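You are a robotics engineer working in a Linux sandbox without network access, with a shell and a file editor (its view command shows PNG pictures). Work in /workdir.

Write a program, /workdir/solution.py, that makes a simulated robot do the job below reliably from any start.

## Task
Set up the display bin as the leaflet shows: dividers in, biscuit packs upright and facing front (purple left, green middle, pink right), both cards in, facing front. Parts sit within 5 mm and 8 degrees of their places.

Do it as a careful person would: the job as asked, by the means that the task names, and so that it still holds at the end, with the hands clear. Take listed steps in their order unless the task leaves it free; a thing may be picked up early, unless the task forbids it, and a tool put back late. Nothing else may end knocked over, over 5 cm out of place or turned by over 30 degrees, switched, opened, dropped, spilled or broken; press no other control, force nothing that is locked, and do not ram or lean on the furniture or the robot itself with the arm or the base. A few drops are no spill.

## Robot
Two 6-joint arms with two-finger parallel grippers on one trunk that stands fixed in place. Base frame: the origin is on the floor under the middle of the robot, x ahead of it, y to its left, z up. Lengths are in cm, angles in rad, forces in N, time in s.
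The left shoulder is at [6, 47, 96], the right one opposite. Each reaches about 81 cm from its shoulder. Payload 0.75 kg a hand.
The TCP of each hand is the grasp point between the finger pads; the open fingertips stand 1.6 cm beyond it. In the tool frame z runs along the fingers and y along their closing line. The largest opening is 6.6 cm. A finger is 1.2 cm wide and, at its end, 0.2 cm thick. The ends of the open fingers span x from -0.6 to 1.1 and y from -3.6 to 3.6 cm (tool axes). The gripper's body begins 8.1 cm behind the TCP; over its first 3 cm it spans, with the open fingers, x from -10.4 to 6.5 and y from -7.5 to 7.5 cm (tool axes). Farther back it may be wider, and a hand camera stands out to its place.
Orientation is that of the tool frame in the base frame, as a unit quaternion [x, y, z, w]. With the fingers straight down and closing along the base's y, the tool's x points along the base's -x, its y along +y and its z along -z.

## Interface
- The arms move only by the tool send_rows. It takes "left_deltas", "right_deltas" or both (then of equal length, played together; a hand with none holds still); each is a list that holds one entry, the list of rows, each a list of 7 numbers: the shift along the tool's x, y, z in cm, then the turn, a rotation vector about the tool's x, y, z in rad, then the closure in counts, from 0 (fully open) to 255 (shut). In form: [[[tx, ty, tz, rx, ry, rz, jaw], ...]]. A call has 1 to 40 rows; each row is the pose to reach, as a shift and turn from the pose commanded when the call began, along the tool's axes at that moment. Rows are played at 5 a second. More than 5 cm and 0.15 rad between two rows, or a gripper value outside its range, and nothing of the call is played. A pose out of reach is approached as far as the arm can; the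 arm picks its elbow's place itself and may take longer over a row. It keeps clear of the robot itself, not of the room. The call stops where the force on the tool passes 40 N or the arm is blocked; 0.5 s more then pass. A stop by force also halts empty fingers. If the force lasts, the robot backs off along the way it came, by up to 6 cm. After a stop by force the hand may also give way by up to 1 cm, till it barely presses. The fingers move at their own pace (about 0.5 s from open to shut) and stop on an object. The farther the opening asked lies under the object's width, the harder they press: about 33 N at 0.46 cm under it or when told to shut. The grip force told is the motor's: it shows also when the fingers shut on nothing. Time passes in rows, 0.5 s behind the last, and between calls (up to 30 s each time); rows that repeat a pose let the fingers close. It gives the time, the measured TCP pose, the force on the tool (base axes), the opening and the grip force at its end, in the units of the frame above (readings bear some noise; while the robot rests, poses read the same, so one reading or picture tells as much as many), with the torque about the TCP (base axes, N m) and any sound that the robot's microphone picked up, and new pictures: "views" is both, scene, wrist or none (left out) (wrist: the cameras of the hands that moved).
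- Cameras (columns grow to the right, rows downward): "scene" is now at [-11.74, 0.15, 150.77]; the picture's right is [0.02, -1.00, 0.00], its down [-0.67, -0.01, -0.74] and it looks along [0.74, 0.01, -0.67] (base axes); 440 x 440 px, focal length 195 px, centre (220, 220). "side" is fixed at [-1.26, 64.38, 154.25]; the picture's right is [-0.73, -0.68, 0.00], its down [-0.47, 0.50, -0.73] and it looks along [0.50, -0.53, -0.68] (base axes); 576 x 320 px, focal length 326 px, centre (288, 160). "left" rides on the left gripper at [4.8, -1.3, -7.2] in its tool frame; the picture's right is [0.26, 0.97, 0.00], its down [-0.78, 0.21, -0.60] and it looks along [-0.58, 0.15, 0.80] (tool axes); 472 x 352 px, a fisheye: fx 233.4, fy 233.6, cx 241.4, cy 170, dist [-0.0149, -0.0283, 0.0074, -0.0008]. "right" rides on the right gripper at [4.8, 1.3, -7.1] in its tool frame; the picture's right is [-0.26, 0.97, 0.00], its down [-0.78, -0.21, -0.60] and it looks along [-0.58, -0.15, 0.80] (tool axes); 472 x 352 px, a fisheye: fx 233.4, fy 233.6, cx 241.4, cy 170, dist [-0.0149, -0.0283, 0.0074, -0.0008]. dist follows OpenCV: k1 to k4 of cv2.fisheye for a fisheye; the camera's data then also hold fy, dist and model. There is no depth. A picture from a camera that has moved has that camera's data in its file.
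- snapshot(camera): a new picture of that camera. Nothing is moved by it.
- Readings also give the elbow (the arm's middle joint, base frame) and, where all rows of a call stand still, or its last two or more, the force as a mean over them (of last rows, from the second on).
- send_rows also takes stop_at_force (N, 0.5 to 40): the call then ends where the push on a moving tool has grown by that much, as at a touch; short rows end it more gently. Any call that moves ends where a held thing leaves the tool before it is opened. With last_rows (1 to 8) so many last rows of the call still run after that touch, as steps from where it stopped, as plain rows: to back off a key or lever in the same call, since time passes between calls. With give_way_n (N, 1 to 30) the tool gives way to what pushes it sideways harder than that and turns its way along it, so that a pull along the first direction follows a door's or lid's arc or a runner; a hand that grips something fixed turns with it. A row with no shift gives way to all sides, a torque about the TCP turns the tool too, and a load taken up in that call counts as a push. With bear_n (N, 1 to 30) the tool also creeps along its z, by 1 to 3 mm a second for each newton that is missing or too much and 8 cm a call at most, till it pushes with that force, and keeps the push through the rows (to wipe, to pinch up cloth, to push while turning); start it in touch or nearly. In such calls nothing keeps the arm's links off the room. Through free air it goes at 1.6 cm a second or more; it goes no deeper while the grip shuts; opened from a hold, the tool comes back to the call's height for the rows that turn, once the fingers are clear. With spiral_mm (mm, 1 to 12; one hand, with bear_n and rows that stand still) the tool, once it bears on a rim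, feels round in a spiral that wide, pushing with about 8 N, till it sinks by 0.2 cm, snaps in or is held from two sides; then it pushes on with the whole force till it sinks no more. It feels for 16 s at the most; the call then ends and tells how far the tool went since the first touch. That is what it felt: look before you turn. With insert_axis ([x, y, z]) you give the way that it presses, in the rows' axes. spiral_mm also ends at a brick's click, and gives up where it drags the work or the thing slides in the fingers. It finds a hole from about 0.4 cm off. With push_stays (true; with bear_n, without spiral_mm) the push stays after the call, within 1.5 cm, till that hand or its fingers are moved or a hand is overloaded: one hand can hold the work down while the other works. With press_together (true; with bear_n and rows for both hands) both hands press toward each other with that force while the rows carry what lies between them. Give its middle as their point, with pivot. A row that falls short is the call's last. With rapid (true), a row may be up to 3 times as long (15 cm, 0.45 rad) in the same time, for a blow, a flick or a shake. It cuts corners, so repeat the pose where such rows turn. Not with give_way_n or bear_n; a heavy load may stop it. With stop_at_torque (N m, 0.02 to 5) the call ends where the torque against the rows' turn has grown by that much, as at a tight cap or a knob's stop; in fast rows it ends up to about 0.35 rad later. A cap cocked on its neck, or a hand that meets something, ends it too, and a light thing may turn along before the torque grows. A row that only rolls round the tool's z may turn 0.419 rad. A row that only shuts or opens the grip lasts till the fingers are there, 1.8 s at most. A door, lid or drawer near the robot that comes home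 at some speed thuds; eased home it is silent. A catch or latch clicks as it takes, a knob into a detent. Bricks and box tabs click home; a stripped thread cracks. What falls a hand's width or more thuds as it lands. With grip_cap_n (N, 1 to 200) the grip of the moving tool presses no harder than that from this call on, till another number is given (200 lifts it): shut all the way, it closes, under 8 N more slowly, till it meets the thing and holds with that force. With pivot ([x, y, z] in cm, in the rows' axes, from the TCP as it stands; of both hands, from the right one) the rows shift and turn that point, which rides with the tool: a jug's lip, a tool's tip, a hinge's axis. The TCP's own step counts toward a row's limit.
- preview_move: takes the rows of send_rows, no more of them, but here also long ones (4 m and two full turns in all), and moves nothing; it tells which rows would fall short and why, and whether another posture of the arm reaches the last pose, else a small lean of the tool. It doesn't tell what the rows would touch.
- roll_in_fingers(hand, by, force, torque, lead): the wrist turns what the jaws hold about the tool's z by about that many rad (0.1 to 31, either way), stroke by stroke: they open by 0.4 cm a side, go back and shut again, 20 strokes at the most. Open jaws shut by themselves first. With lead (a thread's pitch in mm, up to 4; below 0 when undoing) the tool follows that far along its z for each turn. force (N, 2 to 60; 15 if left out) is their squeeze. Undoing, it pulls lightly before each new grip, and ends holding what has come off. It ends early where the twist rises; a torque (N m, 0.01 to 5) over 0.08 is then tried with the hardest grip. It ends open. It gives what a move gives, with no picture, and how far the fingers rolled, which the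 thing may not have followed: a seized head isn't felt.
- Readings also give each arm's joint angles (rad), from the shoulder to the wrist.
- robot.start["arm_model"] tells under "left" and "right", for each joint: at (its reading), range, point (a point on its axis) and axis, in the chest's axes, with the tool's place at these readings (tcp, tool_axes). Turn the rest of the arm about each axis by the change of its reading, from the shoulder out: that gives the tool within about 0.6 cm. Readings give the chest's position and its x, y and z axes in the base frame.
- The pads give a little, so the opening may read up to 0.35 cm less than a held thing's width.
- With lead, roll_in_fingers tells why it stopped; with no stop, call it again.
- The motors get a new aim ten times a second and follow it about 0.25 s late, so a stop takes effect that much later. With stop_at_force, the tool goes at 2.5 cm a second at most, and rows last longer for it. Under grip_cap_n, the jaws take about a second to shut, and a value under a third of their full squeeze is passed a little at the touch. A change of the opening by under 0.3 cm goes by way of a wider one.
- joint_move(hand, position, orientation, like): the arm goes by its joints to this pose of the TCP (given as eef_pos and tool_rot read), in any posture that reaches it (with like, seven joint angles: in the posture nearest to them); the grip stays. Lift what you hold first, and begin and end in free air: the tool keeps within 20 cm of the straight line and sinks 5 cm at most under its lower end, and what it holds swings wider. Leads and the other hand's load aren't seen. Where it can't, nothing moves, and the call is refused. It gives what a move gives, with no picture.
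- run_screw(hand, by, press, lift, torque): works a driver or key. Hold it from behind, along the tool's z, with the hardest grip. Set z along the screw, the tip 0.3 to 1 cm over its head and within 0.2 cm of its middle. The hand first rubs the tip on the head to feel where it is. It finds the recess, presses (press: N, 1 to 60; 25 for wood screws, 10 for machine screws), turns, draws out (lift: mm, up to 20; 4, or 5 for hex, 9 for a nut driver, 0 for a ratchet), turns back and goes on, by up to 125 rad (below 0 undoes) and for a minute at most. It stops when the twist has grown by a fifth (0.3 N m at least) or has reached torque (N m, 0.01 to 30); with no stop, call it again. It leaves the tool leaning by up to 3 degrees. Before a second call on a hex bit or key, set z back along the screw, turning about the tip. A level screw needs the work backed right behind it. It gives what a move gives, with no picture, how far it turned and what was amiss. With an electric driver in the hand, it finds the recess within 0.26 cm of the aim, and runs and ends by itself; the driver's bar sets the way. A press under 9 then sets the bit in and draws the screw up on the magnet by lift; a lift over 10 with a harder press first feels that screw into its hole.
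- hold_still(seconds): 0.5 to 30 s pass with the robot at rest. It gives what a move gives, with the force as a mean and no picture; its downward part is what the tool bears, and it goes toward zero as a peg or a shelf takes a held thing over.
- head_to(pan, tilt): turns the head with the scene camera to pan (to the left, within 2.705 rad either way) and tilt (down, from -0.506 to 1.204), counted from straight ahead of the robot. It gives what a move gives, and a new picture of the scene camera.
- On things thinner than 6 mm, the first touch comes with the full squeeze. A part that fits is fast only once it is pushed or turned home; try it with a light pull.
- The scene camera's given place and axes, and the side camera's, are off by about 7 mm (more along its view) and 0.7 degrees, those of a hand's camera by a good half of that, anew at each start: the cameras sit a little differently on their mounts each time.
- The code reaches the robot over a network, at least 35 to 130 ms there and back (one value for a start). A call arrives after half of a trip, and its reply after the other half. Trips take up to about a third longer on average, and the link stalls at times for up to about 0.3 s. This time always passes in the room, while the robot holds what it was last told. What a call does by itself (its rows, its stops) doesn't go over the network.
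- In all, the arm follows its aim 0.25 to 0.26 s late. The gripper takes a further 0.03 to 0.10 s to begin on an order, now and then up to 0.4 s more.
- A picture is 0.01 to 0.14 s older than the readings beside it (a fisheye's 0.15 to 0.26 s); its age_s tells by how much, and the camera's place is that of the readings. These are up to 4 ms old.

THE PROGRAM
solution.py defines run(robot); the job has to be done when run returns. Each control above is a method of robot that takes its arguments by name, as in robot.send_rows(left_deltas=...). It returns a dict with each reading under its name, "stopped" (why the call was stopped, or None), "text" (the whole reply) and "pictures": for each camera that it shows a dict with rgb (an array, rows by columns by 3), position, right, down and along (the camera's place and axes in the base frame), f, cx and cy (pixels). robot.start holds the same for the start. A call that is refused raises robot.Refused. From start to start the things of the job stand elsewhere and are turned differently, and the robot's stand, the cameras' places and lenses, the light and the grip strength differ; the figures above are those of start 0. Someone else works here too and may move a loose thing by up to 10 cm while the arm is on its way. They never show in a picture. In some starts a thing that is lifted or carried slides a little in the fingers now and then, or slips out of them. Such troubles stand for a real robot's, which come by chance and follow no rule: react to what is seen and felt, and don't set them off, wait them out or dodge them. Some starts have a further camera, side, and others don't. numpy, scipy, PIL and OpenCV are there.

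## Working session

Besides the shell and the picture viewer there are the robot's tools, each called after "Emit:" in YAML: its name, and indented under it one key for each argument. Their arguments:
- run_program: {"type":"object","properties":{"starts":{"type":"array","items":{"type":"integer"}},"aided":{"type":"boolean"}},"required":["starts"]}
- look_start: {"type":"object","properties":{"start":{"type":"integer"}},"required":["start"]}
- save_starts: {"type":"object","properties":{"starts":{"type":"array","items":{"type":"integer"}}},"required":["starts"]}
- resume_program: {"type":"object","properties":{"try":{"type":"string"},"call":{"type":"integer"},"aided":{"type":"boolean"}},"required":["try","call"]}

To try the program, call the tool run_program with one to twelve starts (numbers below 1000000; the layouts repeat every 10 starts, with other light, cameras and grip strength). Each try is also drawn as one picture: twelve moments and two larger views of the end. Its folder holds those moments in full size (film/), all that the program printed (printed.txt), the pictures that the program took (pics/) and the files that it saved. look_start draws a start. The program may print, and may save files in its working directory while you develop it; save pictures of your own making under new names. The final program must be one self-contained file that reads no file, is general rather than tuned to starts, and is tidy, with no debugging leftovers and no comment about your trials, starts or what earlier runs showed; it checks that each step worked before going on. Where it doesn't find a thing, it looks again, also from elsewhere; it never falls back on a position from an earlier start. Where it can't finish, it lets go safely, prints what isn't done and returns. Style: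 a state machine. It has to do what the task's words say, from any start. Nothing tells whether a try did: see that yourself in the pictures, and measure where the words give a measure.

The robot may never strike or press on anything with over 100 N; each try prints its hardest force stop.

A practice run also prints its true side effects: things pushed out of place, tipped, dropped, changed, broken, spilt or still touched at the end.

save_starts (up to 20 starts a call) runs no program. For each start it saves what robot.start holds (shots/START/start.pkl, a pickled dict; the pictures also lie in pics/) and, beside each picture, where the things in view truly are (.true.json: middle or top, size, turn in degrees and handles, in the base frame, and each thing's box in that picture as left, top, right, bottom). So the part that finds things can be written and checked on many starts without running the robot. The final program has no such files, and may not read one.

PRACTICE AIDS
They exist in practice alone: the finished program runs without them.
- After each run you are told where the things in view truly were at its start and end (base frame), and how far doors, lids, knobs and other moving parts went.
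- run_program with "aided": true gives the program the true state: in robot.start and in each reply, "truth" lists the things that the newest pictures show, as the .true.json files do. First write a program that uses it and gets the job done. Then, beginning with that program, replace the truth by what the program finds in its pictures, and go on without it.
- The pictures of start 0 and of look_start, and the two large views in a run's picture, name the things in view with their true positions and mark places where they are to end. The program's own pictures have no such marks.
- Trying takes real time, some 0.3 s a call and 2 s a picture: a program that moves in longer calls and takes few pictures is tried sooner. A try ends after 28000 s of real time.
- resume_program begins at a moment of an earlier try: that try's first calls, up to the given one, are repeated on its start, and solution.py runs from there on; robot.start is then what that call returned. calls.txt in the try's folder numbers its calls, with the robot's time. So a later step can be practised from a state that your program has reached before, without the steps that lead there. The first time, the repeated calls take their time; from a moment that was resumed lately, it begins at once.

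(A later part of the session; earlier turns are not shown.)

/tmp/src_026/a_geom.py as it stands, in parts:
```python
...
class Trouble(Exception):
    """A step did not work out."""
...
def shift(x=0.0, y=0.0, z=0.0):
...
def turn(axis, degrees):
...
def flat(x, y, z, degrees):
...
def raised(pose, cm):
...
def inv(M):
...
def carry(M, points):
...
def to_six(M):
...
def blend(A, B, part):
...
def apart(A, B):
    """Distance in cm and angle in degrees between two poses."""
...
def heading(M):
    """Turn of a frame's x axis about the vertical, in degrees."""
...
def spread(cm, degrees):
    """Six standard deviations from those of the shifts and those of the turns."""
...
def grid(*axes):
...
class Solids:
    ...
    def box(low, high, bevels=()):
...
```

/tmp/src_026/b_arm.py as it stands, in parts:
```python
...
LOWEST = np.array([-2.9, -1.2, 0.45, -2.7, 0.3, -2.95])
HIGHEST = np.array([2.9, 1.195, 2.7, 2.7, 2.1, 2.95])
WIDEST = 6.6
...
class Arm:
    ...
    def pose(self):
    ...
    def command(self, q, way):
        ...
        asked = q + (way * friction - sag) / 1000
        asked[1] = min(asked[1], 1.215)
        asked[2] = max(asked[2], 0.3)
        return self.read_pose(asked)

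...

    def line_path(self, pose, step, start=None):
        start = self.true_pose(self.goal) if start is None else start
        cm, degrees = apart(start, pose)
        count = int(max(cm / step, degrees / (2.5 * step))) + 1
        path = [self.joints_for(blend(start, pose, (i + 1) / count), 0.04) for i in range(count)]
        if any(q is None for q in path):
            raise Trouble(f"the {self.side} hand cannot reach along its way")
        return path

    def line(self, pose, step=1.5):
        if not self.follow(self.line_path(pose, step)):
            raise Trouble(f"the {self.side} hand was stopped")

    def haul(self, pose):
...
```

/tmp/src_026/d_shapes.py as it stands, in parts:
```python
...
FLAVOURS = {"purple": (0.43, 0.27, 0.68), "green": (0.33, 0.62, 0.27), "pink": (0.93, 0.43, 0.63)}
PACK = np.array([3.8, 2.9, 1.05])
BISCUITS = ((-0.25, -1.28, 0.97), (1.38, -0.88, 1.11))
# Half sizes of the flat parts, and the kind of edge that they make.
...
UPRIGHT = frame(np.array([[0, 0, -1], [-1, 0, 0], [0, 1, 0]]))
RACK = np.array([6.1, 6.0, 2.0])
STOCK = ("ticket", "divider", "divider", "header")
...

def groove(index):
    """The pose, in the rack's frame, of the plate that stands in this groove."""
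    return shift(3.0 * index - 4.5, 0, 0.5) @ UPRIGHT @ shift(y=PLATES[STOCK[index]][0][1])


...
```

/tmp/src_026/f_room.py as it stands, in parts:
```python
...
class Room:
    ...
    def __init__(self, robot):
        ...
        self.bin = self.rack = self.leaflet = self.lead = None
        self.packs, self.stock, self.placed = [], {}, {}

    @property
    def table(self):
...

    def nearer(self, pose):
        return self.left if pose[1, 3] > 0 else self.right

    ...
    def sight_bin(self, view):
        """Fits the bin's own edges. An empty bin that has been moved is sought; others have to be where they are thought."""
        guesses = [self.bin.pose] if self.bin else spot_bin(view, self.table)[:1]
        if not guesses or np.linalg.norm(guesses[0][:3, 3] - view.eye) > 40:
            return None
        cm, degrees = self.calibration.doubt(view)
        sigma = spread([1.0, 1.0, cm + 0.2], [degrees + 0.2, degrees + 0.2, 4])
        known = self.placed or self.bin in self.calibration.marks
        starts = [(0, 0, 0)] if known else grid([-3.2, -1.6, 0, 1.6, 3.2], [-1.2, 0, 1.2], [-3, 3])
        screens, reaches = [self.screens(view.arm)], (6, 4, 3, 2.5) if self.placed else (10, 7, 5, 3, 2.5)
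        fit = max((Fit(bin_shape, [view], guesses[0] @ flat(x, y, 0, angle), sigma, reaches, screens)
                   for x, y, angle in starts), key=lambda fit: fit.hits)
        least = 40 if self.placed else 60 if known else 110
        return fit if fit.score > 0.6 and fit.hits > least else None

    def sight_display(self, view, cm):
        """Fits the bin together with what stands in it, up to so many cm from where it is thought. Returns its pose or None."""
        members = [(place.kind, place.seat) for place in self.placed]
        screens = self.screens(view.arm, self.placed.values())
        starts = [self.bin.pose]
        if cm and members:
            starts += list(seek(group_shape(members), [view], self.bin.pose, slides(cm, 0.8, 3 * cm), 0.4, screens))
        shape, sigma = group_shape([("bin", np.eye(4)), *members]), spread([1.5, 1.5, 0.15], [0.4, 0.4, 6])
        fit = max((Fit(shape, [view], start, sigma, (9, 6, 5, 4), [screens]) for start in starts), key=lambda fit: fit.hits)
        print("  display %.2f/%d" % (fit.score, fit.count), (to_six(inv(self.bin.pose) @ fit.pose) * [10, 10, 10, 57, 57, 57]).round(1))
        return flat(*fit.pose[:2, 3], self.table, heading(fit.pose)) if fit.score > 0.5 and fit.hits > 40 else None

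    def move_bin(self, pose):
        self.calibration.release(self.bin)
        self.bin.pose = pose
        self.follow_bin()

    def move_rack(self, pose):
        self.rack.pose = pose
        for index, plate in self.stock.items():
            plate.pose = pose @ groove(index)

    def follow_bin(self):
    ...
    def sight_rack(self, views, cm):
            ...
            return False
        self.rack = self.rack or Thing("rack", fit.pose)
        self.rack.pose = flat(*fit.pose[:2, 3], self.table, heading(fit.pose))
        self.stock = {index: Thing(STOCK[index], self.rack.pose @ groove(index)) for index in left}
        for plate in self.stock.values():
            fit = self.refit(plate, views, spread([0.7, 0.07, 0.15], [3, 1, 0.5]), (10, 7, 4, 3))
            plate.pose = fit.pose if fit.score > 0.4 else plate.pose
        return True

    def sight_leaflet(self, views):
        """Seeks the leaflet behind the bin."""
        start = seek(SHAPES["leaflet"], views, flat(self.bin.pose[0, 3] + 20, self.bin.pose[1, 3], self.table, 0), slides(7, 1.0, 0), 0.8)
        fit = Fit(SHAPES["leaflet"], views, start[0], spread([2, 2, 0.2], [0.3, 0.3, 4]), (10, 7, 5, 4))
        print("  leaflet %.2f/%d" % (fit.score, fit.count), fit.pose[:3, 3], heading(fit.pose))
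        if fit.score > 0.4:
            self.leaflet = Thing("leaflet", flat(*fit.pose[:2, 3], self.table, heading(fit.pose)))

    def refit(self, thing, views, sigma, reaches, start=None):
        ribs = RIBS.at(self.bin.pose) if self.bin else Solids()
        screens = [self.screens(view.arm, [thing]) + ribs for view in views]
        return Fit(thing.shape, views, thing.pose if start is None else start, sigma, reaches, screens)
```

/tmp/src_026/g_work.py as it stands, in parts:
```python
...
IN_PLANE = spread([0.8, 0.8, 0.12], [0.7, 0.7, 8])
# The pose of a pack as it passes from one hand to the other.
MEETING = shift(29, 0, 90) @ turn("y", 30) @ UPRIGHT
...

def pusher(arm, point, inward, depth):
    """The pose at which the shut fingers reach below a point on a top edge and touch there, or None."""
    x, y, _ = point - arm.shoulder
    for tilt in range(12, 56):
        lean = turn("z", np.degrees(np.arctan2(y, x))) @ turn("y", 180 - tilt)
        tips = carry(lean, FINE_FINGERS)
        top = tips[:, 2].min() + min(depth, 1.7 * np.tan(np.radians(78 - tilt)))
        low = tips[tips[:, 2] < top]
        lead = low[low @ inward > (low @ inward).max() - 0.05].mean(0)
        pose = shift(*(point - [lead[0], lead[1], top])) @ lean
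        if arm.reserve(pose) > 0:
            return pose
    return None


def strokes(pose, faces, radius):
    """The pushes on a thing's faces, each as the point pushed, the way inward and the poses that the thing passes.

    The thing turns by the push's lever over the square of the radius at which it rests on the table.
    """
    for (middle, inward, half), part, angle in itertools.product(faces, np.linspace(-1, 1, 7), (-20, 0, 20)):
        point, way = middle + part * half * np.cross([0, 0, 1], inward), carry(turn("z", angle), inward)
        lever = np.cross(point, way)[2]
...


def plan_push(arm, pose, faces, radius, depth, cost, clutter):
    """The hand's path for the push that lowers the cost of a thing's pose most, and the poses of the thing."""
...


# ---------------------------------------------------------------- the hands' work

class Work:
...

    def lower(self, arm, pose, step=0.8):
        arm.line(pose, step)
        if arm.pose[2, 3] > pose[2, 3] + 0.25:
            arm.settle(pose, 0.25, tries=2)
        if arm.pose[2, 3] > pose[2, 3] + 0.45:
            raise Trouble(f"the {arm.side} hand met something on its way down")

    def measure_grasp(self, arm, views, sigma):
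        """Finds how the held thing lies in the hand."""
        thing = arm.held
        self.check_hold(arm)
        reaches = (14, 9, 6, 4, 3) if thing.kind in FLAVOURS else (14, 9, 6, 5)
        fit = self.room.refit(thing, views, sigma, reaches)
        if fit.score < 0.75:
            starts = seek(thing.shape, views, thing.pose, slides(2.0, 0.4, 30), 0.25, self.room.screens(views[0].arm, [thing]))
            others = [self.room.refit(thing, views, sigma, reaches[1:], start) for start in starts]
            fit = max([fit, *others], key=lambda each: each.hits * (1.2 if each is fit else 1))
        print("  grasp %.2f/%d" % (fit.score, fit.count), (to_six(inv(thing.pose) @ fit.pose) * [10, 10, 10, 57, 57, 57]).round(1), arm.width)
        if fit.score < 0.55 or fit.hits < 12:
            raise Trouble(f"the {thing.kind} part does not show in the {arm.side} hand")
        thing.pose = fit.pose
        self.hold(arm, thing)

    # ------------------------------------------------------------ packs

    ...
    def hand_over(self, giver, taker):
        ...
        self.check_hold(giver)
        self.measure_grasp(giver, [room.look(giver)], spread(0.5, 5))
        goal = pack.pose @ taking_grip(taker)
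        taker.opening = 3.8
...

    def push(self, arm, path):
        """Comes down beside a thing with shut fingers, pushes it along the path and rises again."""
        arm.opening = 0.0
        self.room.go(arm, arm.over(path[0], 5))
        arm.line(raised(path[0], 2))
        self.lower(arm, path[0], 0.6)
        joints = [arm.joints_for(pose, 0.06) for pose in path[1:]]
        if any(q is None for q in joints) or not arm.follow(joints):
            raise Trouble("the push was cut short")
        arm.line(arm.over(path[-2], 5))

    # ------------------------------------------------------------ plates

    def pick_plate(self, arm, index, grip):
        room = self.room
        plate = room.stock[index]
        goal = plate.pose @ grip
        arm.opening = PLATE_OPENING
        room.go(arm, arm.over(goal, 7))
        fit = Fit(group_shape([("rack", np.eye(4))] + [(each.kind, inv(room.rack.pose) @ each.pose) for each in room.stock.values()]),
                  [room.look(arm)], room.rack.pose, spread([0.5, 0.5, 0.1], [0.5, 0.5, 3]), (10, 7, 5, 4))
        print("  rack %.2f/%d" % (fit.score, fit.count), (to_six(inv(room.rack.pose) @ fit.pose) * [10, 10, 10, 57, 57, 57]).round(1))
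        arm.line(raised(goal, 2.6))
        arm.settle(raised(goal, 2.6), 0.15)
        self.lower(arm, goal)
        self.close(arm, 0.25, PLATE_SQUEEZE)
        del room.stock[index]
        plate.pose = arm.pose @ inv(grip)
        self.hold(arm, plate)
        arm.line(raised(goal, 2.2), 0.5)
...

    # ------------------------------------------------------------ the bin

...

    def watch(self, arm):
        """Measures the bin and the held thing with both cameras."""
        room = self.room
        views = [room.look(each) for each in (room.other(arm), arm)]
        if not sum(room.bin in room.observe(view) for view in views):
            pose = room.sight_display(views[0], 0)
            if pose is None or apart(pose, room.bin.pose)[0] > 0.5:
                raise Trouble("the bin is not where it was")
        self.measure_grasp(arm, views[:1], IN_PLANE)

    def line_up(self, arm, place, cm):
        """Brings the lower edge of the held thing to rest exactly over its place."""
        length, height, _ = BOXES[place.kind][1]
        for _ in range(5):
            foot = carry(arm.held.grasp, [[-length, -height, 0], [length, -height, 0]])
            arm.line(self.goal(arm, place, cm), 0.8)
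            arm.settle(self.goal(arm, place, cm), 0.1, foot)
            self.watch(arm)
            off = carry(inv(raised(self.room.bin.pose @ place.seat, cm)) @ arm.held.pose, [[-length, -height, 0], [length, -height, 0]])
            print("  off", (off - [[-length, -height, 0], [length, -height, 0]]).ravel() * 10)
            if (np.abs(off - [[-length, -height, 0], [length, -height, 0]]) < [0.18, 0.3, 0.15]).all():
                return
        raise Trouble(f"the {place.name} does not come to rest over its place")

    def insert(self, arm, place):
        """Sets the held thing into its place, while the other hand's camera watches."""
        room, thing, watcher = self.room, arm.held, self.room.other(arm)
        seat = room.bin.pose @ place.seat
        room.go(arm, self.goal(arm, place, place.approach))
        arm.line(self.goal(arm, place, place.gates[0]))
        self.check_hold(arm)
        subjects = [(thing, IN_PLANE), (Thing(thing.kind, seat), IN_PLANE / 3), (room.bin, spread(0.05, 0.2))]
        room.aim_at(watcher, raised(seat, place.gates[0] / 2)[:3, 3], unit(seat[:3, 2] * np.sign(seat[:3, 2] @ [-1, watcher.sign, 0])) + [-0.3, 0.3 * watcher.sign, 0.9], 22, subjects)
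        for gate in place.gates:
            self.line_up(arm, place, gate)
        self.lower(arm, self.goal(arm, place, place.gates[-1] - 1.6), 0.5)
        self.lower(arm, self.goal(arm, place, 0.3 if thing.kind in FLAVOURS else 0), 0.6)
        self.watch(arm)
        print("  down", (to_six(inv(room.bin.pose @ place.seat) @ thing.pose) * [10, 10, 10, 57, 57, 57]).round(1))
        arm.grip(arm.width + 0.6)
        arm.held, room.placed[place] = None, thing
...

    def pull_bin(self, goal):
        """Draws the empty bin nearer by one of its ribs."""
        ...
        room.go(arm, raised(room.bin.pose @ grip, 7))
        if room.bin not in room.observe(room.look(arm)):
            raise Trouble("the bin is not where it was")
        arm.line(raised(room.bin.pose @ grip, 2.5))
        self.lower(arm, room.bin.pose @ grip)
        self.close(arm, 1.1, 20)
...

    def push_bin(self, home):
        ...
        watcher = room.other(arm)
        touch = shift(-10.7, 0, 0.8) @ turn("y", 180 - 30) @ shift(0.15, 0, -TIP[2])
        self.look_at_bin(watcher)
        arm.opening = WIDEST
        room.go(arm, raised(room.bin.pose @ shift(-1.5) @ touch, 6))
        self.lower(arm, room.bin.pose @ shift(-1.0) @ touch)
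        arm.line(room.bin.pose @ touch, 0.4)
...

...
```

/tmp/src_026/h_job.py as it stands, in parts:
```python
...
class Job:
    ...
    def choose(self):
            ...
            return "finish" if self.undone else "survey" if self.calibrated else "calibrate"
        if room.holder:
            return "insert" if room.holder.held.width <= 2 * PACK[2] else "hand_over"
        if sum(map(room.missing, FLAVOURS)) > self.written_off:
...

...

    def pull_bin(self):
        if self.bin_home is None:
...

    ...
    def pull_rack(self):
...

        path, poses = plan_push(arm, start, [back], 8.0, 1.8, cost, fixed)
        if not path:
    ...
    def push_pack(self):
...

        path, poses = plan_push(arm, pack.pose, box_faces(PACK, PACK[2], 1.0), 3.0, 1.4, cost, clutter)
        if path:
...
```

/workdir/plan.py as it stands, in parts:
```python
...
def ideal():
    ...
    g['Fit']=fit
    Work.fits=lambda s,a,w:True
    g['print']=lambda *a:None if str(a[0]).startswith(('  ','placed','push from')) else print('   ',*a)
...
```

```bash
cd /workdir
python - <<'E'
from ed import sub
sub('b_arm.py','HIGHEST = np.array([2.9, 1.195,','HIGHEST = np.array([2.9, 1.168,')
sub('b_arm.py','''    def line_path(self, pose, step, start=None):
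        start = self.true_pose(self.goal) if start is None else start
        cm, degrees = apart(start, pose)
        count = int(max(cm / step, degrees / (2.5 * step))) + 1
        path = [self.joints_for(blend(start, pose, (i + 1) / count), 0.04) for i in range(count)]
        if any(q is None for q in path):
            raise Trouble(f"the {self.side} hand cannot reach along its way")
        return path

    def line(self, pose, step=1.5):
        if not self.follow(self.line_path(pose, step)):
            raise Trouble(f"the {self.side} hand was stopped")
''','''    def lines(self, poses, step):
        """Moves along straight lines through the poses, by so many cm a row."""
        path = []
        for start, end in zip([self.true_pose(self.goal), *poses], poses):
            cm, degrees = apart(start, end)
            count = int(max(cm / step, degrees / (5 * step))) + 1
            path += [self.joints_for(blend(start, end, (i + 1) / count), 0.05) for i in range(count)]
        if any(q is None for q in path):
            raise Trouble(f"the {self.side} hand cannot reach along its way")
        if not self.follow(path):
            raise Trouble(f"the {self.side} hand was stopped")

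    def line(self, pose, step=1.5):
        self.lines([pose], step)
''')
sub('b_arm.py','''        asked[1] = min(asked[1], 1.215)
''','''        asked[1] = min(asked[1], HIGHEST[1] + 0.02)
''')
sub('d_shapes.py','RACK = np.array([6.1, 6.0, 2.0])','RACK = np.array([6.15, 6.4, 2.0])')
sub('d_shapes.py','''def groove(index):
    """The pose, in the rack's frame, of the plate that stands in this groove."""
    return shift(3.0 * index - 4.5, 0, 0.5) @ UPRIGHT @ shift(y=PLATES[STOCK[index]][0][1])
''','''def groove(index, along=0.0, lean=0.0):
    """The pose, in the rack's frame, of the plate that stands in this groove."""
    return shift(3.0 * index - 4.5, along, 1.2) @ turn("y", lean) @ UPRIGHT @ shift(y=PLATES[STOCK[index]][0][1] - 0.7)
''')
sub('f_room.py','''        self.rack = self.rack or Thing("rack", fit.pose)
        self.rack.pose = flat(*fit.pose[:2, 3], self.table, heading(fit.pose))
        self.stock = {index: Thing(STOCK[index], self.rack.pose @ groove(index)) for index in left}
        for plate in self.stock.values():
            fit = self.refit(plate, views, spread([0.7, 0.07, 0.15], [3, 1, 0.5]), (10, 7, 4, 3))
            plate.pose = fit.pose if fit.score > 0.4 else plate.pose
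        return True
''','''        self.rack = self.rack or Thing("rack", fit.pose)
        self.stock = {index: Thing(STOCK[index], fit.pose) for index in left}
        self.move_rack(fit.pose)
        fit = self.refit(self.rack, views, spread([0.5, 0.5, 0.1], [0.3, 0.3, 3]), (7, 5, 3))
        print("  rack %.2f/%d" % (fit.score, fit.count), (to_six(inv(self.rack.pose) @ fit.pose) * [10, 10, 10, 57, 57, 57]).round(1))
        if fit.score > 0.6 and fit.hits > 30:
            self.move_rack(fit.pose)
        for index in self.stock:
            self.sight_plate(index, views)
        return True

    def sight_plate(self, index, views):
        """Finds how a plate leans in its groove. Returns whether it showed."""
        plate, sigma = self.stock[index], spread([0.7, 0.07, 0.12], [2, 1, 0.7])
        fit = self.refit(plate, views, sigma, (8, 5, 4, 3), [self.rack.pose @ groove(index, *place) for place in grid([-0.6, 0.6], [-6, 0, 6])])
        print("  plate", index, "%.2f/%d" % (fit.score, fit.count), (to_six(inv(self.rack.pose @ groove(index)) @ fit.pose) * [10, 10, 10, 57, 57, 57]).round(1))
        if fit.score > 0.45:
            plate.pose = fit.pose
        return fit.score > 0.45
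''')
sub('f_room.py','''        self.rack.pose = pose
        for index, plate in self.stock.items():
            plate.pose = pose @ groove(index)
''','''        self.rack.pose = self.level(pose)
        for index, plate in self.stock.items():
            plate.pose = self.rack.pose @ groove(index)
''')
sub('f_room.py','''        self.bin.pose = pose
        self.follow_bin()
''','''        self.bin.pose = self.level(pose)
        self.follow_bin()
''')
sub('f_room.py','''    def nearer(self, pose):''','''    def level(self, pose):
        return flat(*pose[:2, 3], self.table, heading(pose))

    def nearer(self, pose):''')
sub('f_room.py','Thing("leaflet", flat(*fit.pose[:2, 3], self.table, heading(fit.pose)))','Thing("leaflet", self.level(fit.pose))')
sub('f_room.py','''    def refit(self, thing, views, sigma, reaches, start=None):
        ribs = RIBS.at(self.bin.pose) if self.bin else Solids()
        screens = [self.screens(view.arm, [thing]) + ribs for view in views]
        return Fit(thing.shape, views, thing.pose if start is None else start, sigma, reaches, screens)
''','''    def refit(self, thing, views, sigma, reaches, starts=()):
        """The best fit of a thing, from where it is thought to be or from the given poses."""
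        ribs = RIBS.at(self.bin.pose) if self.bin else Solids()
        screens = [self.screens(view.arm, [thing]) + ribs for view in views]
        fits = [Fit(thing.shape, views, start, sigma, reaches, screens) for start in list(starts) or [thing.pose]]
        return max(fits, key=lambda fit: fit.hits)
''')
s=open('/workdir/src/f_room.py').read()
a=s.index('    def sight_display'); b=s.index('    def move_bin')
s=s[:a]+'''    def sight_display(self, view, cm):
        """Fits the bin together with the plates in it, up to so many cm from where it is thought. Returns its pose or None."""
        plates = {place: thing for place, thing in self.placed.items() if place.kind in PLATES}
        members, screens = [(place.kind, place.seat) for place in plates], self.screens(view.arm, plates.values())
        starts = [self.bin.pose]
        if cm and members:
            starts += list(seek(group_shape(members), [view], self.bin.pose, slides(cm, 0.8, min(3 * cm, 20)), 0.4, screens))
        shape, sigma = group_shape([("bin", np.eye(4)), *members]), spread([1.5, 1.5, 0.15], [0.4, 0.4, 6])
        fit = max((Fit(shape, [view], start, sigma, (9, 6, 5, 5), [screens]) for start in starts), key=lambda fit: fit.hits)
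        print("  display %.2f/%d" % (fit.score, fit.count), (to_six(inv(self.bin.pose) @ fit.pose) * [10, 10, 10, 57, 57, 57]).round(1))
        return self.level(fit.pose) if fit.score > 0.48 and fit.hits > 40 else None

'''+s[b:]
open('/workdir/src/f_room.py','w').write(s)
E
cat > t27.py <<'E'
from tr import *
rng=np.random.default_rng(0)
for s in (11,12,13,14,16,17,18,19,67):
    r=Run(f'026_start{s}'); st=r.states(); out=[]; bad=[]
    for (a,name),(b,_) in zip(st,st[1:]+[(9999,'')]):
        pass
    for a,name in st:
        if name not in('return_bin','insert'): continue
        b=min([c for c,_ in st if c>a]+[9999]); job=r.job(a,g,state=name); room=job.room
        for n in [n for n in r.views if a<n<=b][:8]:
            F=[f for f in r.log['fits'] if f['n']==n and f['kind']=='group']
            if not F or not room.placed: continue
            G=max(F,key=lambda f:f['hits']); arm=getattr(room,r.views[n]['side']); V=r.view(n,g,arm); V.pose=G['camera']
            room.other(arm).q=posture(room.other(arm),HOME); room.move_bin(G['pose'])
            got=[]; g['print']=lambda *a:got.append(a[0].split()[1])
            P=room.sight_display(V,0); out.append(got[0]); B=room.bin.pose
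            if len(bad)<5:
                room.move_bin(B@flat(*rng.uniform(-7,7,2),0,rng.uniform(-10,10))); P0=room.sight_display(V,0); P=room.sight_display(V,11)
                bad.append((got[1],None if P is None else round(apart(P,B)[0],1)))
    print(s,' '.join(out[:14])); print('     moved:',bad)
E
python t27.py
```

```text
11 0.15/180 0.12/174 0.14/182 0.12/177 0.14/184 0.12/149 0.13/181 0.17/110 0.14/255 0.00/0 0.17/256 0.04/32 0.14/252 0.17/234
     moved: [('0.09/221', None), ('0.21/115', None), ('0.11/167', None), ('0.19/136', None), ('0.11/260', None)]
12 0.00/4 0.16/173 0.00/6 0.16/183 0.00/6 0.17/177 0.00/6 0.18/141 0.10/199 0.00/0 0.13/210 0.11/32 0.09/200 0.11/218
     moved: [('0.00/0', None), ('0.12/174', None), ('0.00/0', None), ('0.14/198', None), ('0.00/0', None)]
13 0.22/23 0.13/195 0.19/24 0.15/191 0.18/24 0.15/141 0.17/25 0.26/85 0.16/161 0.04/50 0.17/162 0.02/51 0.18/162 0.14/52
     moved: [('0.08/45', None), ('0.18/167', None), ('0.09/16', None), ('0.16/194', None), ('0.16/32', None)]
14 0.18/11 0.17/227 0.12/8 0.19/254 0.25/8 0.10/177 0.25/8 0.15/190 0.00/0 0.15/189 0.14/36 0.18/185 0.00/0 0.21/25
     moved: [('0.00/1', None), ('0.16/216', None), ('0.22/18', None), ('0.12/215', None), ('0.00/0', None)]
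16 0.17/187 0.12/229 0.14/194 0.18/177 0.15/214 0.10/48 0.14/231 0.19/241 0.04/31 0.20/243 0.12/44 0.20/241 0.20/224 0.00/21
     moved: [('0.13/195', None), ('0.12/232', None), ('0.21/80', None), ('0.22/166', None), ('0.11/148', None)]
17 0.23/20 0.00/0 0.22/20 0.00/0 0.23/22 0.01/23 0.19/21 0.19/39 0.00/25 0.17/39 0.00/24 0.17/38 0.00/6 0.23/37
     moved: [('0.11/19', None), ('0.00/0', None), ('0.23/19', None), ('0.00/0', None), ('0.02/24', None)]
18 0.16/77 0.15/201 0.14/79 0.19/163 0.16/78 0.18/63 0.17/74 0.12/207 0.06/37 0.17/218 0.05/56 0.16/209 0.28/147 0.06/32
     moved: [('0.12/40', None), ('0.15/147', None), ('0.08/24', None), ('0.14/159', None), ('0.17/46', None)]
19 0.00/0 0.14/225 0.00/0 0.14/221 0.21/295 0.14/190 0.24/294 0.00/0 0.16/228 0.00/0 0.00/0 0.08/87 0.16/209 0.11/83
     moved: [('0.00/0', None), ('0.14/226', None), ('0.00/0', None), ('0.15/181', None), ('0.15/312', None)]
67 0.03/8 0.11/98 0.15/6 0.11/103 0.04/8 0.06/31 0.18/307 0.03/21 0.12/204 0.00/0 0.12/204 0.00/0 0.11/202 0.00/26
     moved: [('0.42/3', None), ('0.15/76', None), ('0.11/35', None), ('0.05/155', None), ('0.03/14', None)]
```

```bash
cd /workdir; sed -i "s/f\['kind'\]=='group'\]/f['kind']=='group' and abs(f['guess'][2,3]-room.table)<.3]/" t27.py; python t27.py
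```

```text
11 0.75/194 0.76/193 0.66/224 0.77/244 0.77/244 0.63/242 0.73/175 0.71/172 0.76/166 0.66/170 0.79/183
     moved: [('0.25/173', np.float64(0.1)), ('0.16/136', np.float64(0.1)), ('0.27/148', np.float64(0.1)), ('0.20/134', np.float64(2.1)), ('0.14/127', np.float64(2.1))]
12 0.69/192 0.77/239 0.68/160 0.81/177 0.61/174 0.63/170 0.77/219 0.69/159 0.78/178 0.59/179 0.63/170 0.76/224 0.68/160 0.83/179
     moved: [('0.29/130', np.float64(1.0)), ('0.25/195', np.float64(0.1)), ('0.16/171', np.float64(2.6)), ('0.23/159', np.float64(0.1)), ('0.16/266', np.float64(0.8))]
13 0.59/135 0.70/159 0.95/102 0.91/102 0.78/207 0.58/186 0.72/208 0.71/155 0.73/201 0.75/160 0.75/160
     moved: [('0.27/143', None), ('0.38/163', np.float64(0.1)), ('0.13/100', np.float64(6.6)), ('0.73/93', np.float64(3.5)), ('0.35/214', np.float64(0.1))]
14 0.70/169 0.59/162 0.49/145 0.56/140 0.47/145 0.68/246 0.67/246 0.68/246 0.69/260 0.78/171 0.75/171 0.79/167 0.78/170
     moved: [('0.21/173', np.float64(3.3)), ('0.23/129', None), ('0.18/171', None), ('0.33/123', None), ('0.17/170', None)]
16 0.65/214 0.72/245 0.71/245 0.60/197 0.70/172 0.63/171 0.64/171 0.64/171 0.68/204 0.60/172
     moved: [('0.19/174', None), ('0.36/177', np.float64(1.0)), ('0.12/88', np.float64(4.0)), ('0.20/147', np.float64(0.1)), ('0.12/124', np.float64(3.3))]
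17 0.56/183 0.57/182 0.59/175 0.60/168 0.68/204 0.68/205 0.68/205 0.67/205 0.68/205
     moved: [('0.31/140', np.float64(0.4)), ('0.15/165', None), ('0.36/179', np.float64(1.0)), ('0.24/154', None), ('0.25/116', None)]
18 0.72/166 0.57/183 0.78/167 0.78/167 0.77/167 0.73/227 0.69/177 0.69/181 0.69/179 0.70/179
     moved: [('0.30/125', np.float64(0.0)), ('0.21/170', np.float64(0.2)), ('0.33/79', np.float64(0.6)), ('0.49/212', np.float64(0.1)), ('0.18/155', np.float64(5.4))]
19 0.70/157 0.65/183 0.62/102 0.61/101 0.60/102 0.71/211 0.78/201 0.78/199 0.78/202 0.78/201 0.79/206 0.79/206 0.78/202 0.79/199
     moved: [('0.25/137', np.float64(0.1)), ('0.15/174', None), ('0.24/40', np.float64(0.4)), ('0.20/93', None), ('0.13/55', None)]
67 0.78/144 0.79/146 0.77/145 0.76/149 0.75/148 0.81/188
     moved: [('0.24/94', np.float64(3.4)), ('0.24/146', np.float64(2.7)), ('0.20/192', None), ('0.55/110', np.float64(0.9)), ('0.42/170', np.float64(0.4))]
```

```bash
cd /workdir; python - <<'E'
from ed import sub
sub('f_room.py','fit.score > 0.48 and fit.hits > 40','fit.score > 0.45 and fit.hits > 40')
s=open('/workdir/src/g_work.py').read()
def between(a,b,new):
    global s
    i=s.index(a); j=s.index(b,i); s=s[:i]+new+s[j:]
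between('def pusher(','def strokes(','''def pusher(arm, point, inward, depth):
    """The pose at which the shut fingers reach below a point on a top edge and touch there, or None.

    They stand as upright as the arm's reach allows.
    """
    x, y, _ = point - arm.shoulder
    best, most = None, 0
    for tilt in range(12, 56, 2):
        lean = turn("z", np.degrees(np.arctan2(y, x))) @ turn("y", 180 - tilt)
        tips = carry(lean, FINE_FINGERS)
        top = tips[:, 2].min() + min(depth, 1.7 * np.tan(np.radians(78 - tilt)))
        low = tips[tips[:, 2] < top]
        lead = low[low @ inward > (low @ inward).max() - 0.05].mean(0)
        pose = shift(*(point - [lead[0], lead[1], top])) @ lean
        if arm.reserve(pose) > most:
            best, most = pose, arm.reserve(pose)
        if most > 1.3:
            break
    return best


''')
between('def plan_push(','# ---------------------------------------------------------------- the hands','''def plan_push(arm, pose, faces, radius, depth, cost, clutter, body=Solids()):
    """The hand's path for the push that lowers the cost of a thing's pose most, and the poses of the thing.

    The fingers keep clear of the clutter, and of the body, which moves with the thing.
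    """
    options = [(cost(poses[-1]) + 0.03 * len(poses), *touch, poses) for *touch, poses in strokes(pose, faces, radius)]
    now = cost(pose)
    for after, point, inward, poses in sorted(options, key=lambda option: option[0]):
        if after > now - 0.1:
            break
        path = []
        for at in [pose @ shift(*-0.5 * inward), *poses]:
            hand = pusher(arm, carry(at, point), at[:3, :3] @ inward, depth if path else min(depth, 1.0))
            if hand is None or (clutter + body.at(at)).clearance(carry(hand, np.r_[HAND_SKIN, fingers(0)])) < 0:
                break
            path.append(hand)
        else:
            return path, poses
    return None, None


''')
between('    def lower(','    # ------------------------------------------------------------ packs','''    def lower(self, arm, pose, step=0.8):
        arm.line(pose, step)
        for _ in range(3):
            if arm.pose[2, 3] > pose[2, 3] + 0.3:
                arm.settle(pose, 0.3, tries=1)
        if arm.pose[2, 3] > pose[2, 3] + 0.5:
            raise Trouble(f"the {arm.side} hand met something on its way down")

    def measure_grasp(self, arm, views, sigma):
        """Finds how the held thing lies in the hand."""
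        room, thing = self.room, arm.held
        self.check_hold(arm)
        reaches = (14, 9, 6, 5)
        fit = room.refit(thing, views, sigma, reaches)
        if fit.score < 0.75:
            starts = seek(thing.shape, views, thing.pose, slides(2.0, 0.4, 40), 0.25, room.screens(views[0].arm, [thing]))
            fit = max(fit, room.refit(thing, views, sigma, reaches[1:], starts), key=lambda each: each.hits * (1.3 if each is fit else 1))
        print("  grasp %.2f/%d" % (fit.score, fit.count), (to_six(inv(thing.pose) @ fit.pose) * [10, 10, 10, 57, 57, 57]).round(1), arm.width)
        if fit.score < 0.55 or fit.hits < 12:
            raise Trouble(f"the {thing.kind} part does not show in the {arm.side} hand")
        thing.pose = fit.pose
        self.hold(arm, thing)

''')
s=s.replace('''        self.measure_grasp(giver, [room.look(giver)], spread(0.5, 5))
        goal = pack''','''        self.measure_grasp(giver, [room.look(giver)], BY_EDGES)
        goal = pack''')
s=s.replace('''# The pose of a pack as it passes''','''# The same for a part that is held by its top and bottom edges, which may also droop.
BY_EDGES = spread([0.8, 0.3, 0.8], [3, 14, 5])
# The pose of a pack as it passes''')
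between('    def push(self','    # ------------------------------------------------------------ the bin','''    def push(self, arm, path):
        """Comes down beside a thing with shut fingers, pushes it along the path and rises again."""
        arm.opening = 0.0
        self.room.go(arm, arm.over(path[0], 5))
        arm.line(raised(path[0], 2))
        self.lower(arm, path[0], 0.6)
        arm.lines([*path[1:], path[-1], path[-1], raised(path[-2], 0.4), arm.over(path[-2], 5)], 0.8)

    # ------------------------------------------------------------ plates

    def pick_plate(self, arm, index, grip):
        room = self.room
        plate = room.stock[index]
        crowded = any(abs(other - index) == 1 for other in room.stock)
        arm.opening = PLATE_OPENING if crowded else 2 * PLATE_OPENING
        room.go(arm, arm.over(plate.pose @ grip, 7))
        goal = plate.pose @ grip
        arm.line(raised(goal, 2.6))
        arm.settle(raised(goal, 2.6), 0.2, tries=3)
        self.lower(arm, goal)
        self.close(arm, 0.25, PLATE_SQUEEZE)
        del room.stock[index]
        plate.pose = arm.pose @ inv(grip)
        self.hold(arm, plate)
        arm.line(raised(goal, 2.2), 0.5)
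        arm.line(arm.over(goal, 9))
        self.check_hold(arm)

''')
between('    def watch(','    def pull_bin(','''    def watch(self, arm):
        """Measures the bin and the held thing with the other hand's camera; for a plate, with both."""
        room = self.room
        views = [room.look(each) for each in [room.other(arm)] + [arm] * (arm.held.kind in PLATES)]
        if not sum(room.bin in room.observe(view) for view in views):
            pose = room.sight_display(views[0], 0)
            if pose is None or apart(pose, room.bin.pose)[0] > 0.7:
                room.bin_in_doubt = True
                raise Trouble("the bin is not where it was")
        self.measure_grasp(arm, views[:1], IN_PLANE)

    def line_up(self, arm, place, cm):
        """Brings the lower edge of the held thing to rest exactly over its place."""
        length, height, _ = BOXES[place.kind][1]
        corners = np.array([[-length, -height, 0], [length, -height, 0]])
        for _ in range(5):
            arm.line(self.goal(arm, place, cm), 0.8)
            arm.settle(self.goal(arm, place, cm), 0.1, carry(arm.held.grasp, corners))
            self.watch(arm)
            off = carry(inv(raised(self.room.bin.pose @ place.seat, cm)) @ arm.held.pose, corners) - corners
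            print("  off", off.ravel() * 10)
            if (np.abs(off) < ([0.18, 0.3, 0.15] if place.kind in PLATES else 0.35)).all():
                return
        raise Trouble(f"the {place.name} does not come to rest over its place")

    def ease_in(self, arm, place):
        """Dips one corner of a pack in beside a divider, eases that aside if it leans, and brings the other corner in."""
        column, gate = np.sign(place.seat[1, 3]), place.gates[-1]
        side = column or -arm.sign
        corner = shift(-side * PACK[0], -PACK[1])
        dip = corner @ turn("z", -10 * side) @ inv(corner)
        away, close = shift(-0.5 * side, gate), shift((0.1 if column else 0.35) * side, gate)
        stops = [away, away @ dip, close @ dip, close @ shift(y=-1.7)]
        arm.lines([self.room.bin.pose @ place.seat @ stop @ inv(arm.held.grasp) for stop in stops for _ in range(2)], 0.4)
        before = arm.held.grasp
        self.watch(arm)
        if apart(before, arm.held.grasp)[1] > 7:
            raise Trouble(f"the {place.name} has caught on a rim")

    def insert(self, arm, place):
        """Sets the held thing into its place, while the other hand's camera watches."""
        room, thing, watcher = self.room, arm.held, self.room.other(arm)
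        seat = room.bin.pose @ place.seat
        room.go(arm, self.goal(arm, place, place.approach))
        arm.line(self.goal(arm, place, place.gates[0]))
        self.check_hold(arm)
        subjects = [(thing, IN_PLANE), (Thing(thing.kind, seat), IN_PLANE / 3), (room.bin, spread(0.05, 0.2))]
        face = seat[:3, 2] * np.sign(seat[:3, 2] @ [-1, watcher.sign, 0])
        room.aim_at(watcher, raised(seat, place.gates[0] / 2)[:3, 3], face + [-0.3, 0.3 * watcher.sign, 0.9], 22, subjects)
        for gate in place.gates:
            self.line_up(arm, place, gate)
        if thing.kind in FLAVOURS:
            self.ease_in(arm, place)
        else:
            self.lower(arm, self.goal(arm, place, place.gates[-1] - 1.6), 0.5)
        self.lower(arm, self.goal(arm, place, 0.25 if thing.kind in FLAVOURS else 0), 0.6)
        self.check_hold(arm)
        arm.grip(arm.width + 0.6)
        arm.held, room.placed[place] = None, thing
        room.follow_bin()
        arm.line(raised(arm.pose, 6), 1.0)
        view = room.look(watcher)
        room.observe(view)
        fit = room.refit(thing, [view], spread(0.3, 4), (8, 5, 4))
        print("placed", place.name, "%.2f/%d" % (fit.score, fit.count), (to_six(inv(thing.pose) @ fit.pose) * [10, 10, 10, 57, 57, 57]).round(1))

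    def look_at_bin(self, arm, cm=2):
        """Finds the bin, up to so many cm from where it is thought; a large change is checked by a second look."""
        room = self.room
        for side in ((-0.6, 0.4, 1), (-0.2, 0.8, 1), (-1, 0.6, 0.8), (-0.6, 0, 1)):
            for view in room.views_of(arm, carry(room.bin.pose, [-3, 3 * arm.sign, 2]), [side], 20 + cm):
                before = room.bin.pose
                pose = room.sight_display(view, cm) if room.placed else None
                if pose is not None:
                    room.move_bin(pose)
                if room.bin in room.observe(view) or pose is not None:
                    if apart(before, room.bin.pose)[0] < 1.5:
                        room.bin_in_doubt = False
                        return
                    cm = 2
                else:
                    cm = 10
                    room.calibration.release(room.bin)
        room.bin_in_doubt = True
        raise Trouble("the bin does not show")

''')
s=s.replace('''        if room.bin not in room.observe(room.look(arm)):
            raise Trouble("the bin is not where it was")
''','''        if room.bin not in room.observe(room.look(arm)):
            room.bin_in_doubt = True
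            raise Trouble("the bin is not where it was")
''')
s=s.replace('''        touch = shift(-10.7, 0, 0.8) @ turn("y", 180 - 30) @ shift(0.15, 0, -TIP[2])''','''        touch = shift(-10.6, 0, 0.8) @ turn("y", 180 - 24) @ shift(0.15, 0, -TIP[2])''')
s=s.replace('''raised(room.bin.pose @ shift(-1.5) @ touch, 6))
        self.lower(arm, room.bin.pose @ shift(-1.0) @ touch)''','''raised(room.bin.pose @ shift(-0.8) @ touch, 7))
        self.lower(arm, room.bin.pose @ shift(-0.7) @ touch)''')
open('/workdir/src/g_work.py','w').write(s)
sub('f_room.py','''        self.packs, self.stock, self.placed = [], {}, {}
''','''        self.packs, self.stock, self.placed = [], {}, {}
        self.bin_in_doubt = False
''')
sub('f_room.py','''        guesses = [self.bin.pose] if self.bin else spot_bin(view, self.table)[:1]
        if not guesses or np.linalg.norm(guesses[0][:3, 3] - view.eye) > 40:
            return None
        cm, degrees = self.calibration.doubt(view)
        sigma = spread([1.0, 1.0, cm + 0.2], [degrees + 0.2, degrees + 0.2, 4])
        known = self.placed or self.bin in self.calibration.marks
''','''        known = self.placed or self.bin in self.calibration.marks
        guesses = [self.bin.pose] if known or (self.bin and not self.bin_in_doubt) else spot_bin(view, self.table)[:1]
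        if not guesses or np.linalg.norm(guesses[0][:3, 3] - view.eye) > 40:
            return None
        cm, degrees = self.calibration.doubt(view)
        sigma = spread([1.0, 1.0, cm + 0.2], [degrees + 0.2, degrees + 0.2, 4])
''')
sub('h_job.py','''        if room.holder:
            return "insert"''','''        if room.bin_in_doubt:
            return "find_bin"
        if room.holder:
            return "insert"''')
sub('h_job.py','''    def pull_bin(self):''','''    def find_bin(self):
        room = self.room
        self.work.look_at_bin(room.other(room.holder) if room.holder else room.arms[self.troubles[self.task] % 2])
        return "choose"

    def pull_bin(self):''')
sub('h_job.py','''        path, poses = plan_push(arm, pack.pose, box_faces(PACK, PACK[2], 1.0), 3.0, 1.4, cost, clutter)''','''        path, poses = plan_push(arm, pack.pose, box_faces(PACK, 0.1, 1.0), 2.2, 0.65, cost, clutter, Solids.box(-CORE, CORE))''')
sub('h_job.py','8.0, 1.8, cost, fixed)','8.0, 1.6, cost, fixed)')
sub('d_shapes.py','''PACK = np.array([3.8, 2.9, 1.05])
''','''# Half sizes of a pack, and of the biscuits inside its thin rim.
PACK, CORE = np.array([3.8, 2.9, 1.05]), np.array([2.6, 1.9, 1.0])
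''')
sub('/workdir/plan.py',"    Work.fits=lambda","    Room.sight_plate=lambda s,i,v:True\n    Work.fits=lambda")
E
(python plan.py 0 1 2 3 4 > /tmp/p1 2>&1 & python plan.py 5 6 7 8 9 > /tmp/p2 2>&1; wait); cat /tmp/p1 /tmp/p2
```

```text
0 undone [] {'shift_pack': 7, 'push_pack': 2, 'pull_rack': 4, 'return_rack': 3, 'recover': 0} 31s slowest [('insert', 2.0), ('push_pack', 1.8)]
1 undone [] {'shift_pack': 4, 'push_pack': 2, 'pull_rack': 0, 'return_rack': 0, 'recover': 0} 24s slowest [('insert', 1.8), ('push_pack', 1.8)]
2 undone [] {'shift_pack': 4, 'push_pack': 2, 'pull_rack': 5, 'return_rack': 4, 'recover': 0} 23s slowest [('push_pack', 1.5), ('put_down', 0.9)]
3 undone [] {'shift_pack': 5, 'push_pack': 3, 'pull_rack': 1, 'return_rack': 2, 'recover': 0} 23s slowest [('insert', 1.9), ('push_pack', 1.5)]
4 undone [] {'shift_pack': 7, 'push_pack': 4, 'pull_rack': 2, 'return_rack': 2, 'recover': 0} 25s slowest [('push_pack', 1.6), ('insert', 1.2)]
5 undone [] {'shift_pack': 7, 'push_pack': 1, 'pull_rack': 3, 'return_rack': 2, 'recover': 0} 30s slowest [('insert', 2.4), ('push_pack', 1.6)]
6 undone [] {'shift_pack': 4, 'push_pack': 2, 'pull_rack': 4, 'return_rack': 3, 'recover': 0} 28s slowest [('insert', 2.0), ('push_pack', 1.6)]
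7 undone [] {'shift_pack': 4, 'push_pack': 1, 'pull_rack': 1, 'return_rack': 2, 'recover': 0} 22s slowest [('insert', 2.0), ('push_pack', 1.4)]
8 undone [] {'shift_pack': 6, 'push_pack': 2, 'pull_rack': 4, 'return_rack': 3, 'recover': 0} 23s slowest [('push_pack', 1.6), ('put_down', 0.9)]
9 undone [] {'shift_pack': 5, 'push_pack': 2, 'pull_rack': 4, 'return_rack': 3, 'recover': 0} 26s slowest [('insert', 2.1), ('push_pack', 1.5)]
```

```bash
cd /workdir; ls; wc -l src/*; cat build.py
```

```text
an1.py
an10.py
an2.py
an3.py
an4.py
an5.py
an6.py
an7.py
an8.py
an9.py
ba.py
ba2.py
ba3.pkl
ba3.py
base_explore.py
build.py
cover.py
cover2.py
devtail.py
devtools.py
dv.py
ed.py
edge0.py
exp1.py
exp_a.py
exp_b.py
exp_c.py
exp_d.py
exp_e.py
exp_lib.py
fake.py
finger.pkl
fitfinger.py
hyst.pkl
layouts.pkl
mont.py
pics
plan.py
runs
shots
show.py
solution.py
src
start0
t1.py
t10.py
t11.py
t12.py
t13.py
t14.py
t15.py
t16.py
t17.py
t18.py
t19.py
t2.py
t20.py
t21.py
t22.py
t23.py
t24.py
t25.py
t26.py
t27.py
t3.py
t4.py
t5.py
t6.py
t7.py
t8.py
t9.py
tr.py
up.py
v
   149 src/a_geom.py
   247 src/b_arm.py
   235 src/c_vision.py
   297 src/d_shapes.py
   150 src/e_world.py
   340 src/f_room.py
   425 src/g_work.py
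   338 src/h_job.py
  2181 total
"""build.py [final] [resume=RUN:CALL] [exp=FILE] [stop=EXPR] [quiet]"""
import sys, glob
from devtools import source
opt=dict((a.split('=',1)+[1])[:2] for a in sys.argv[1:]); s=source()
if 'final' not in opt:
    res=None
    if 'resume' in opt:
        r,c=opt['resume'].split(':'); res=sorted(glob.glob(f'/workdir/runs/{r}*/snaps/{int(c):04d}_*.pkl'))[-1]; print(res)
    s+=f'\nRESUME={res!r}\nSTOP={opt.get("stop")!r}\nVERBOSE={"quiet" not in opt}\nLIMIT={opt.get("limit",400)}\n'+open('/workdir/devtail.py').read()
    if 'exp' in opt: s+='\n'+open(opt['exp']).read()
compile(s,'solution.py','exec'); open('/workdir/solution.py','w').write(s); print(len(s.split('\n')),'lines')
```

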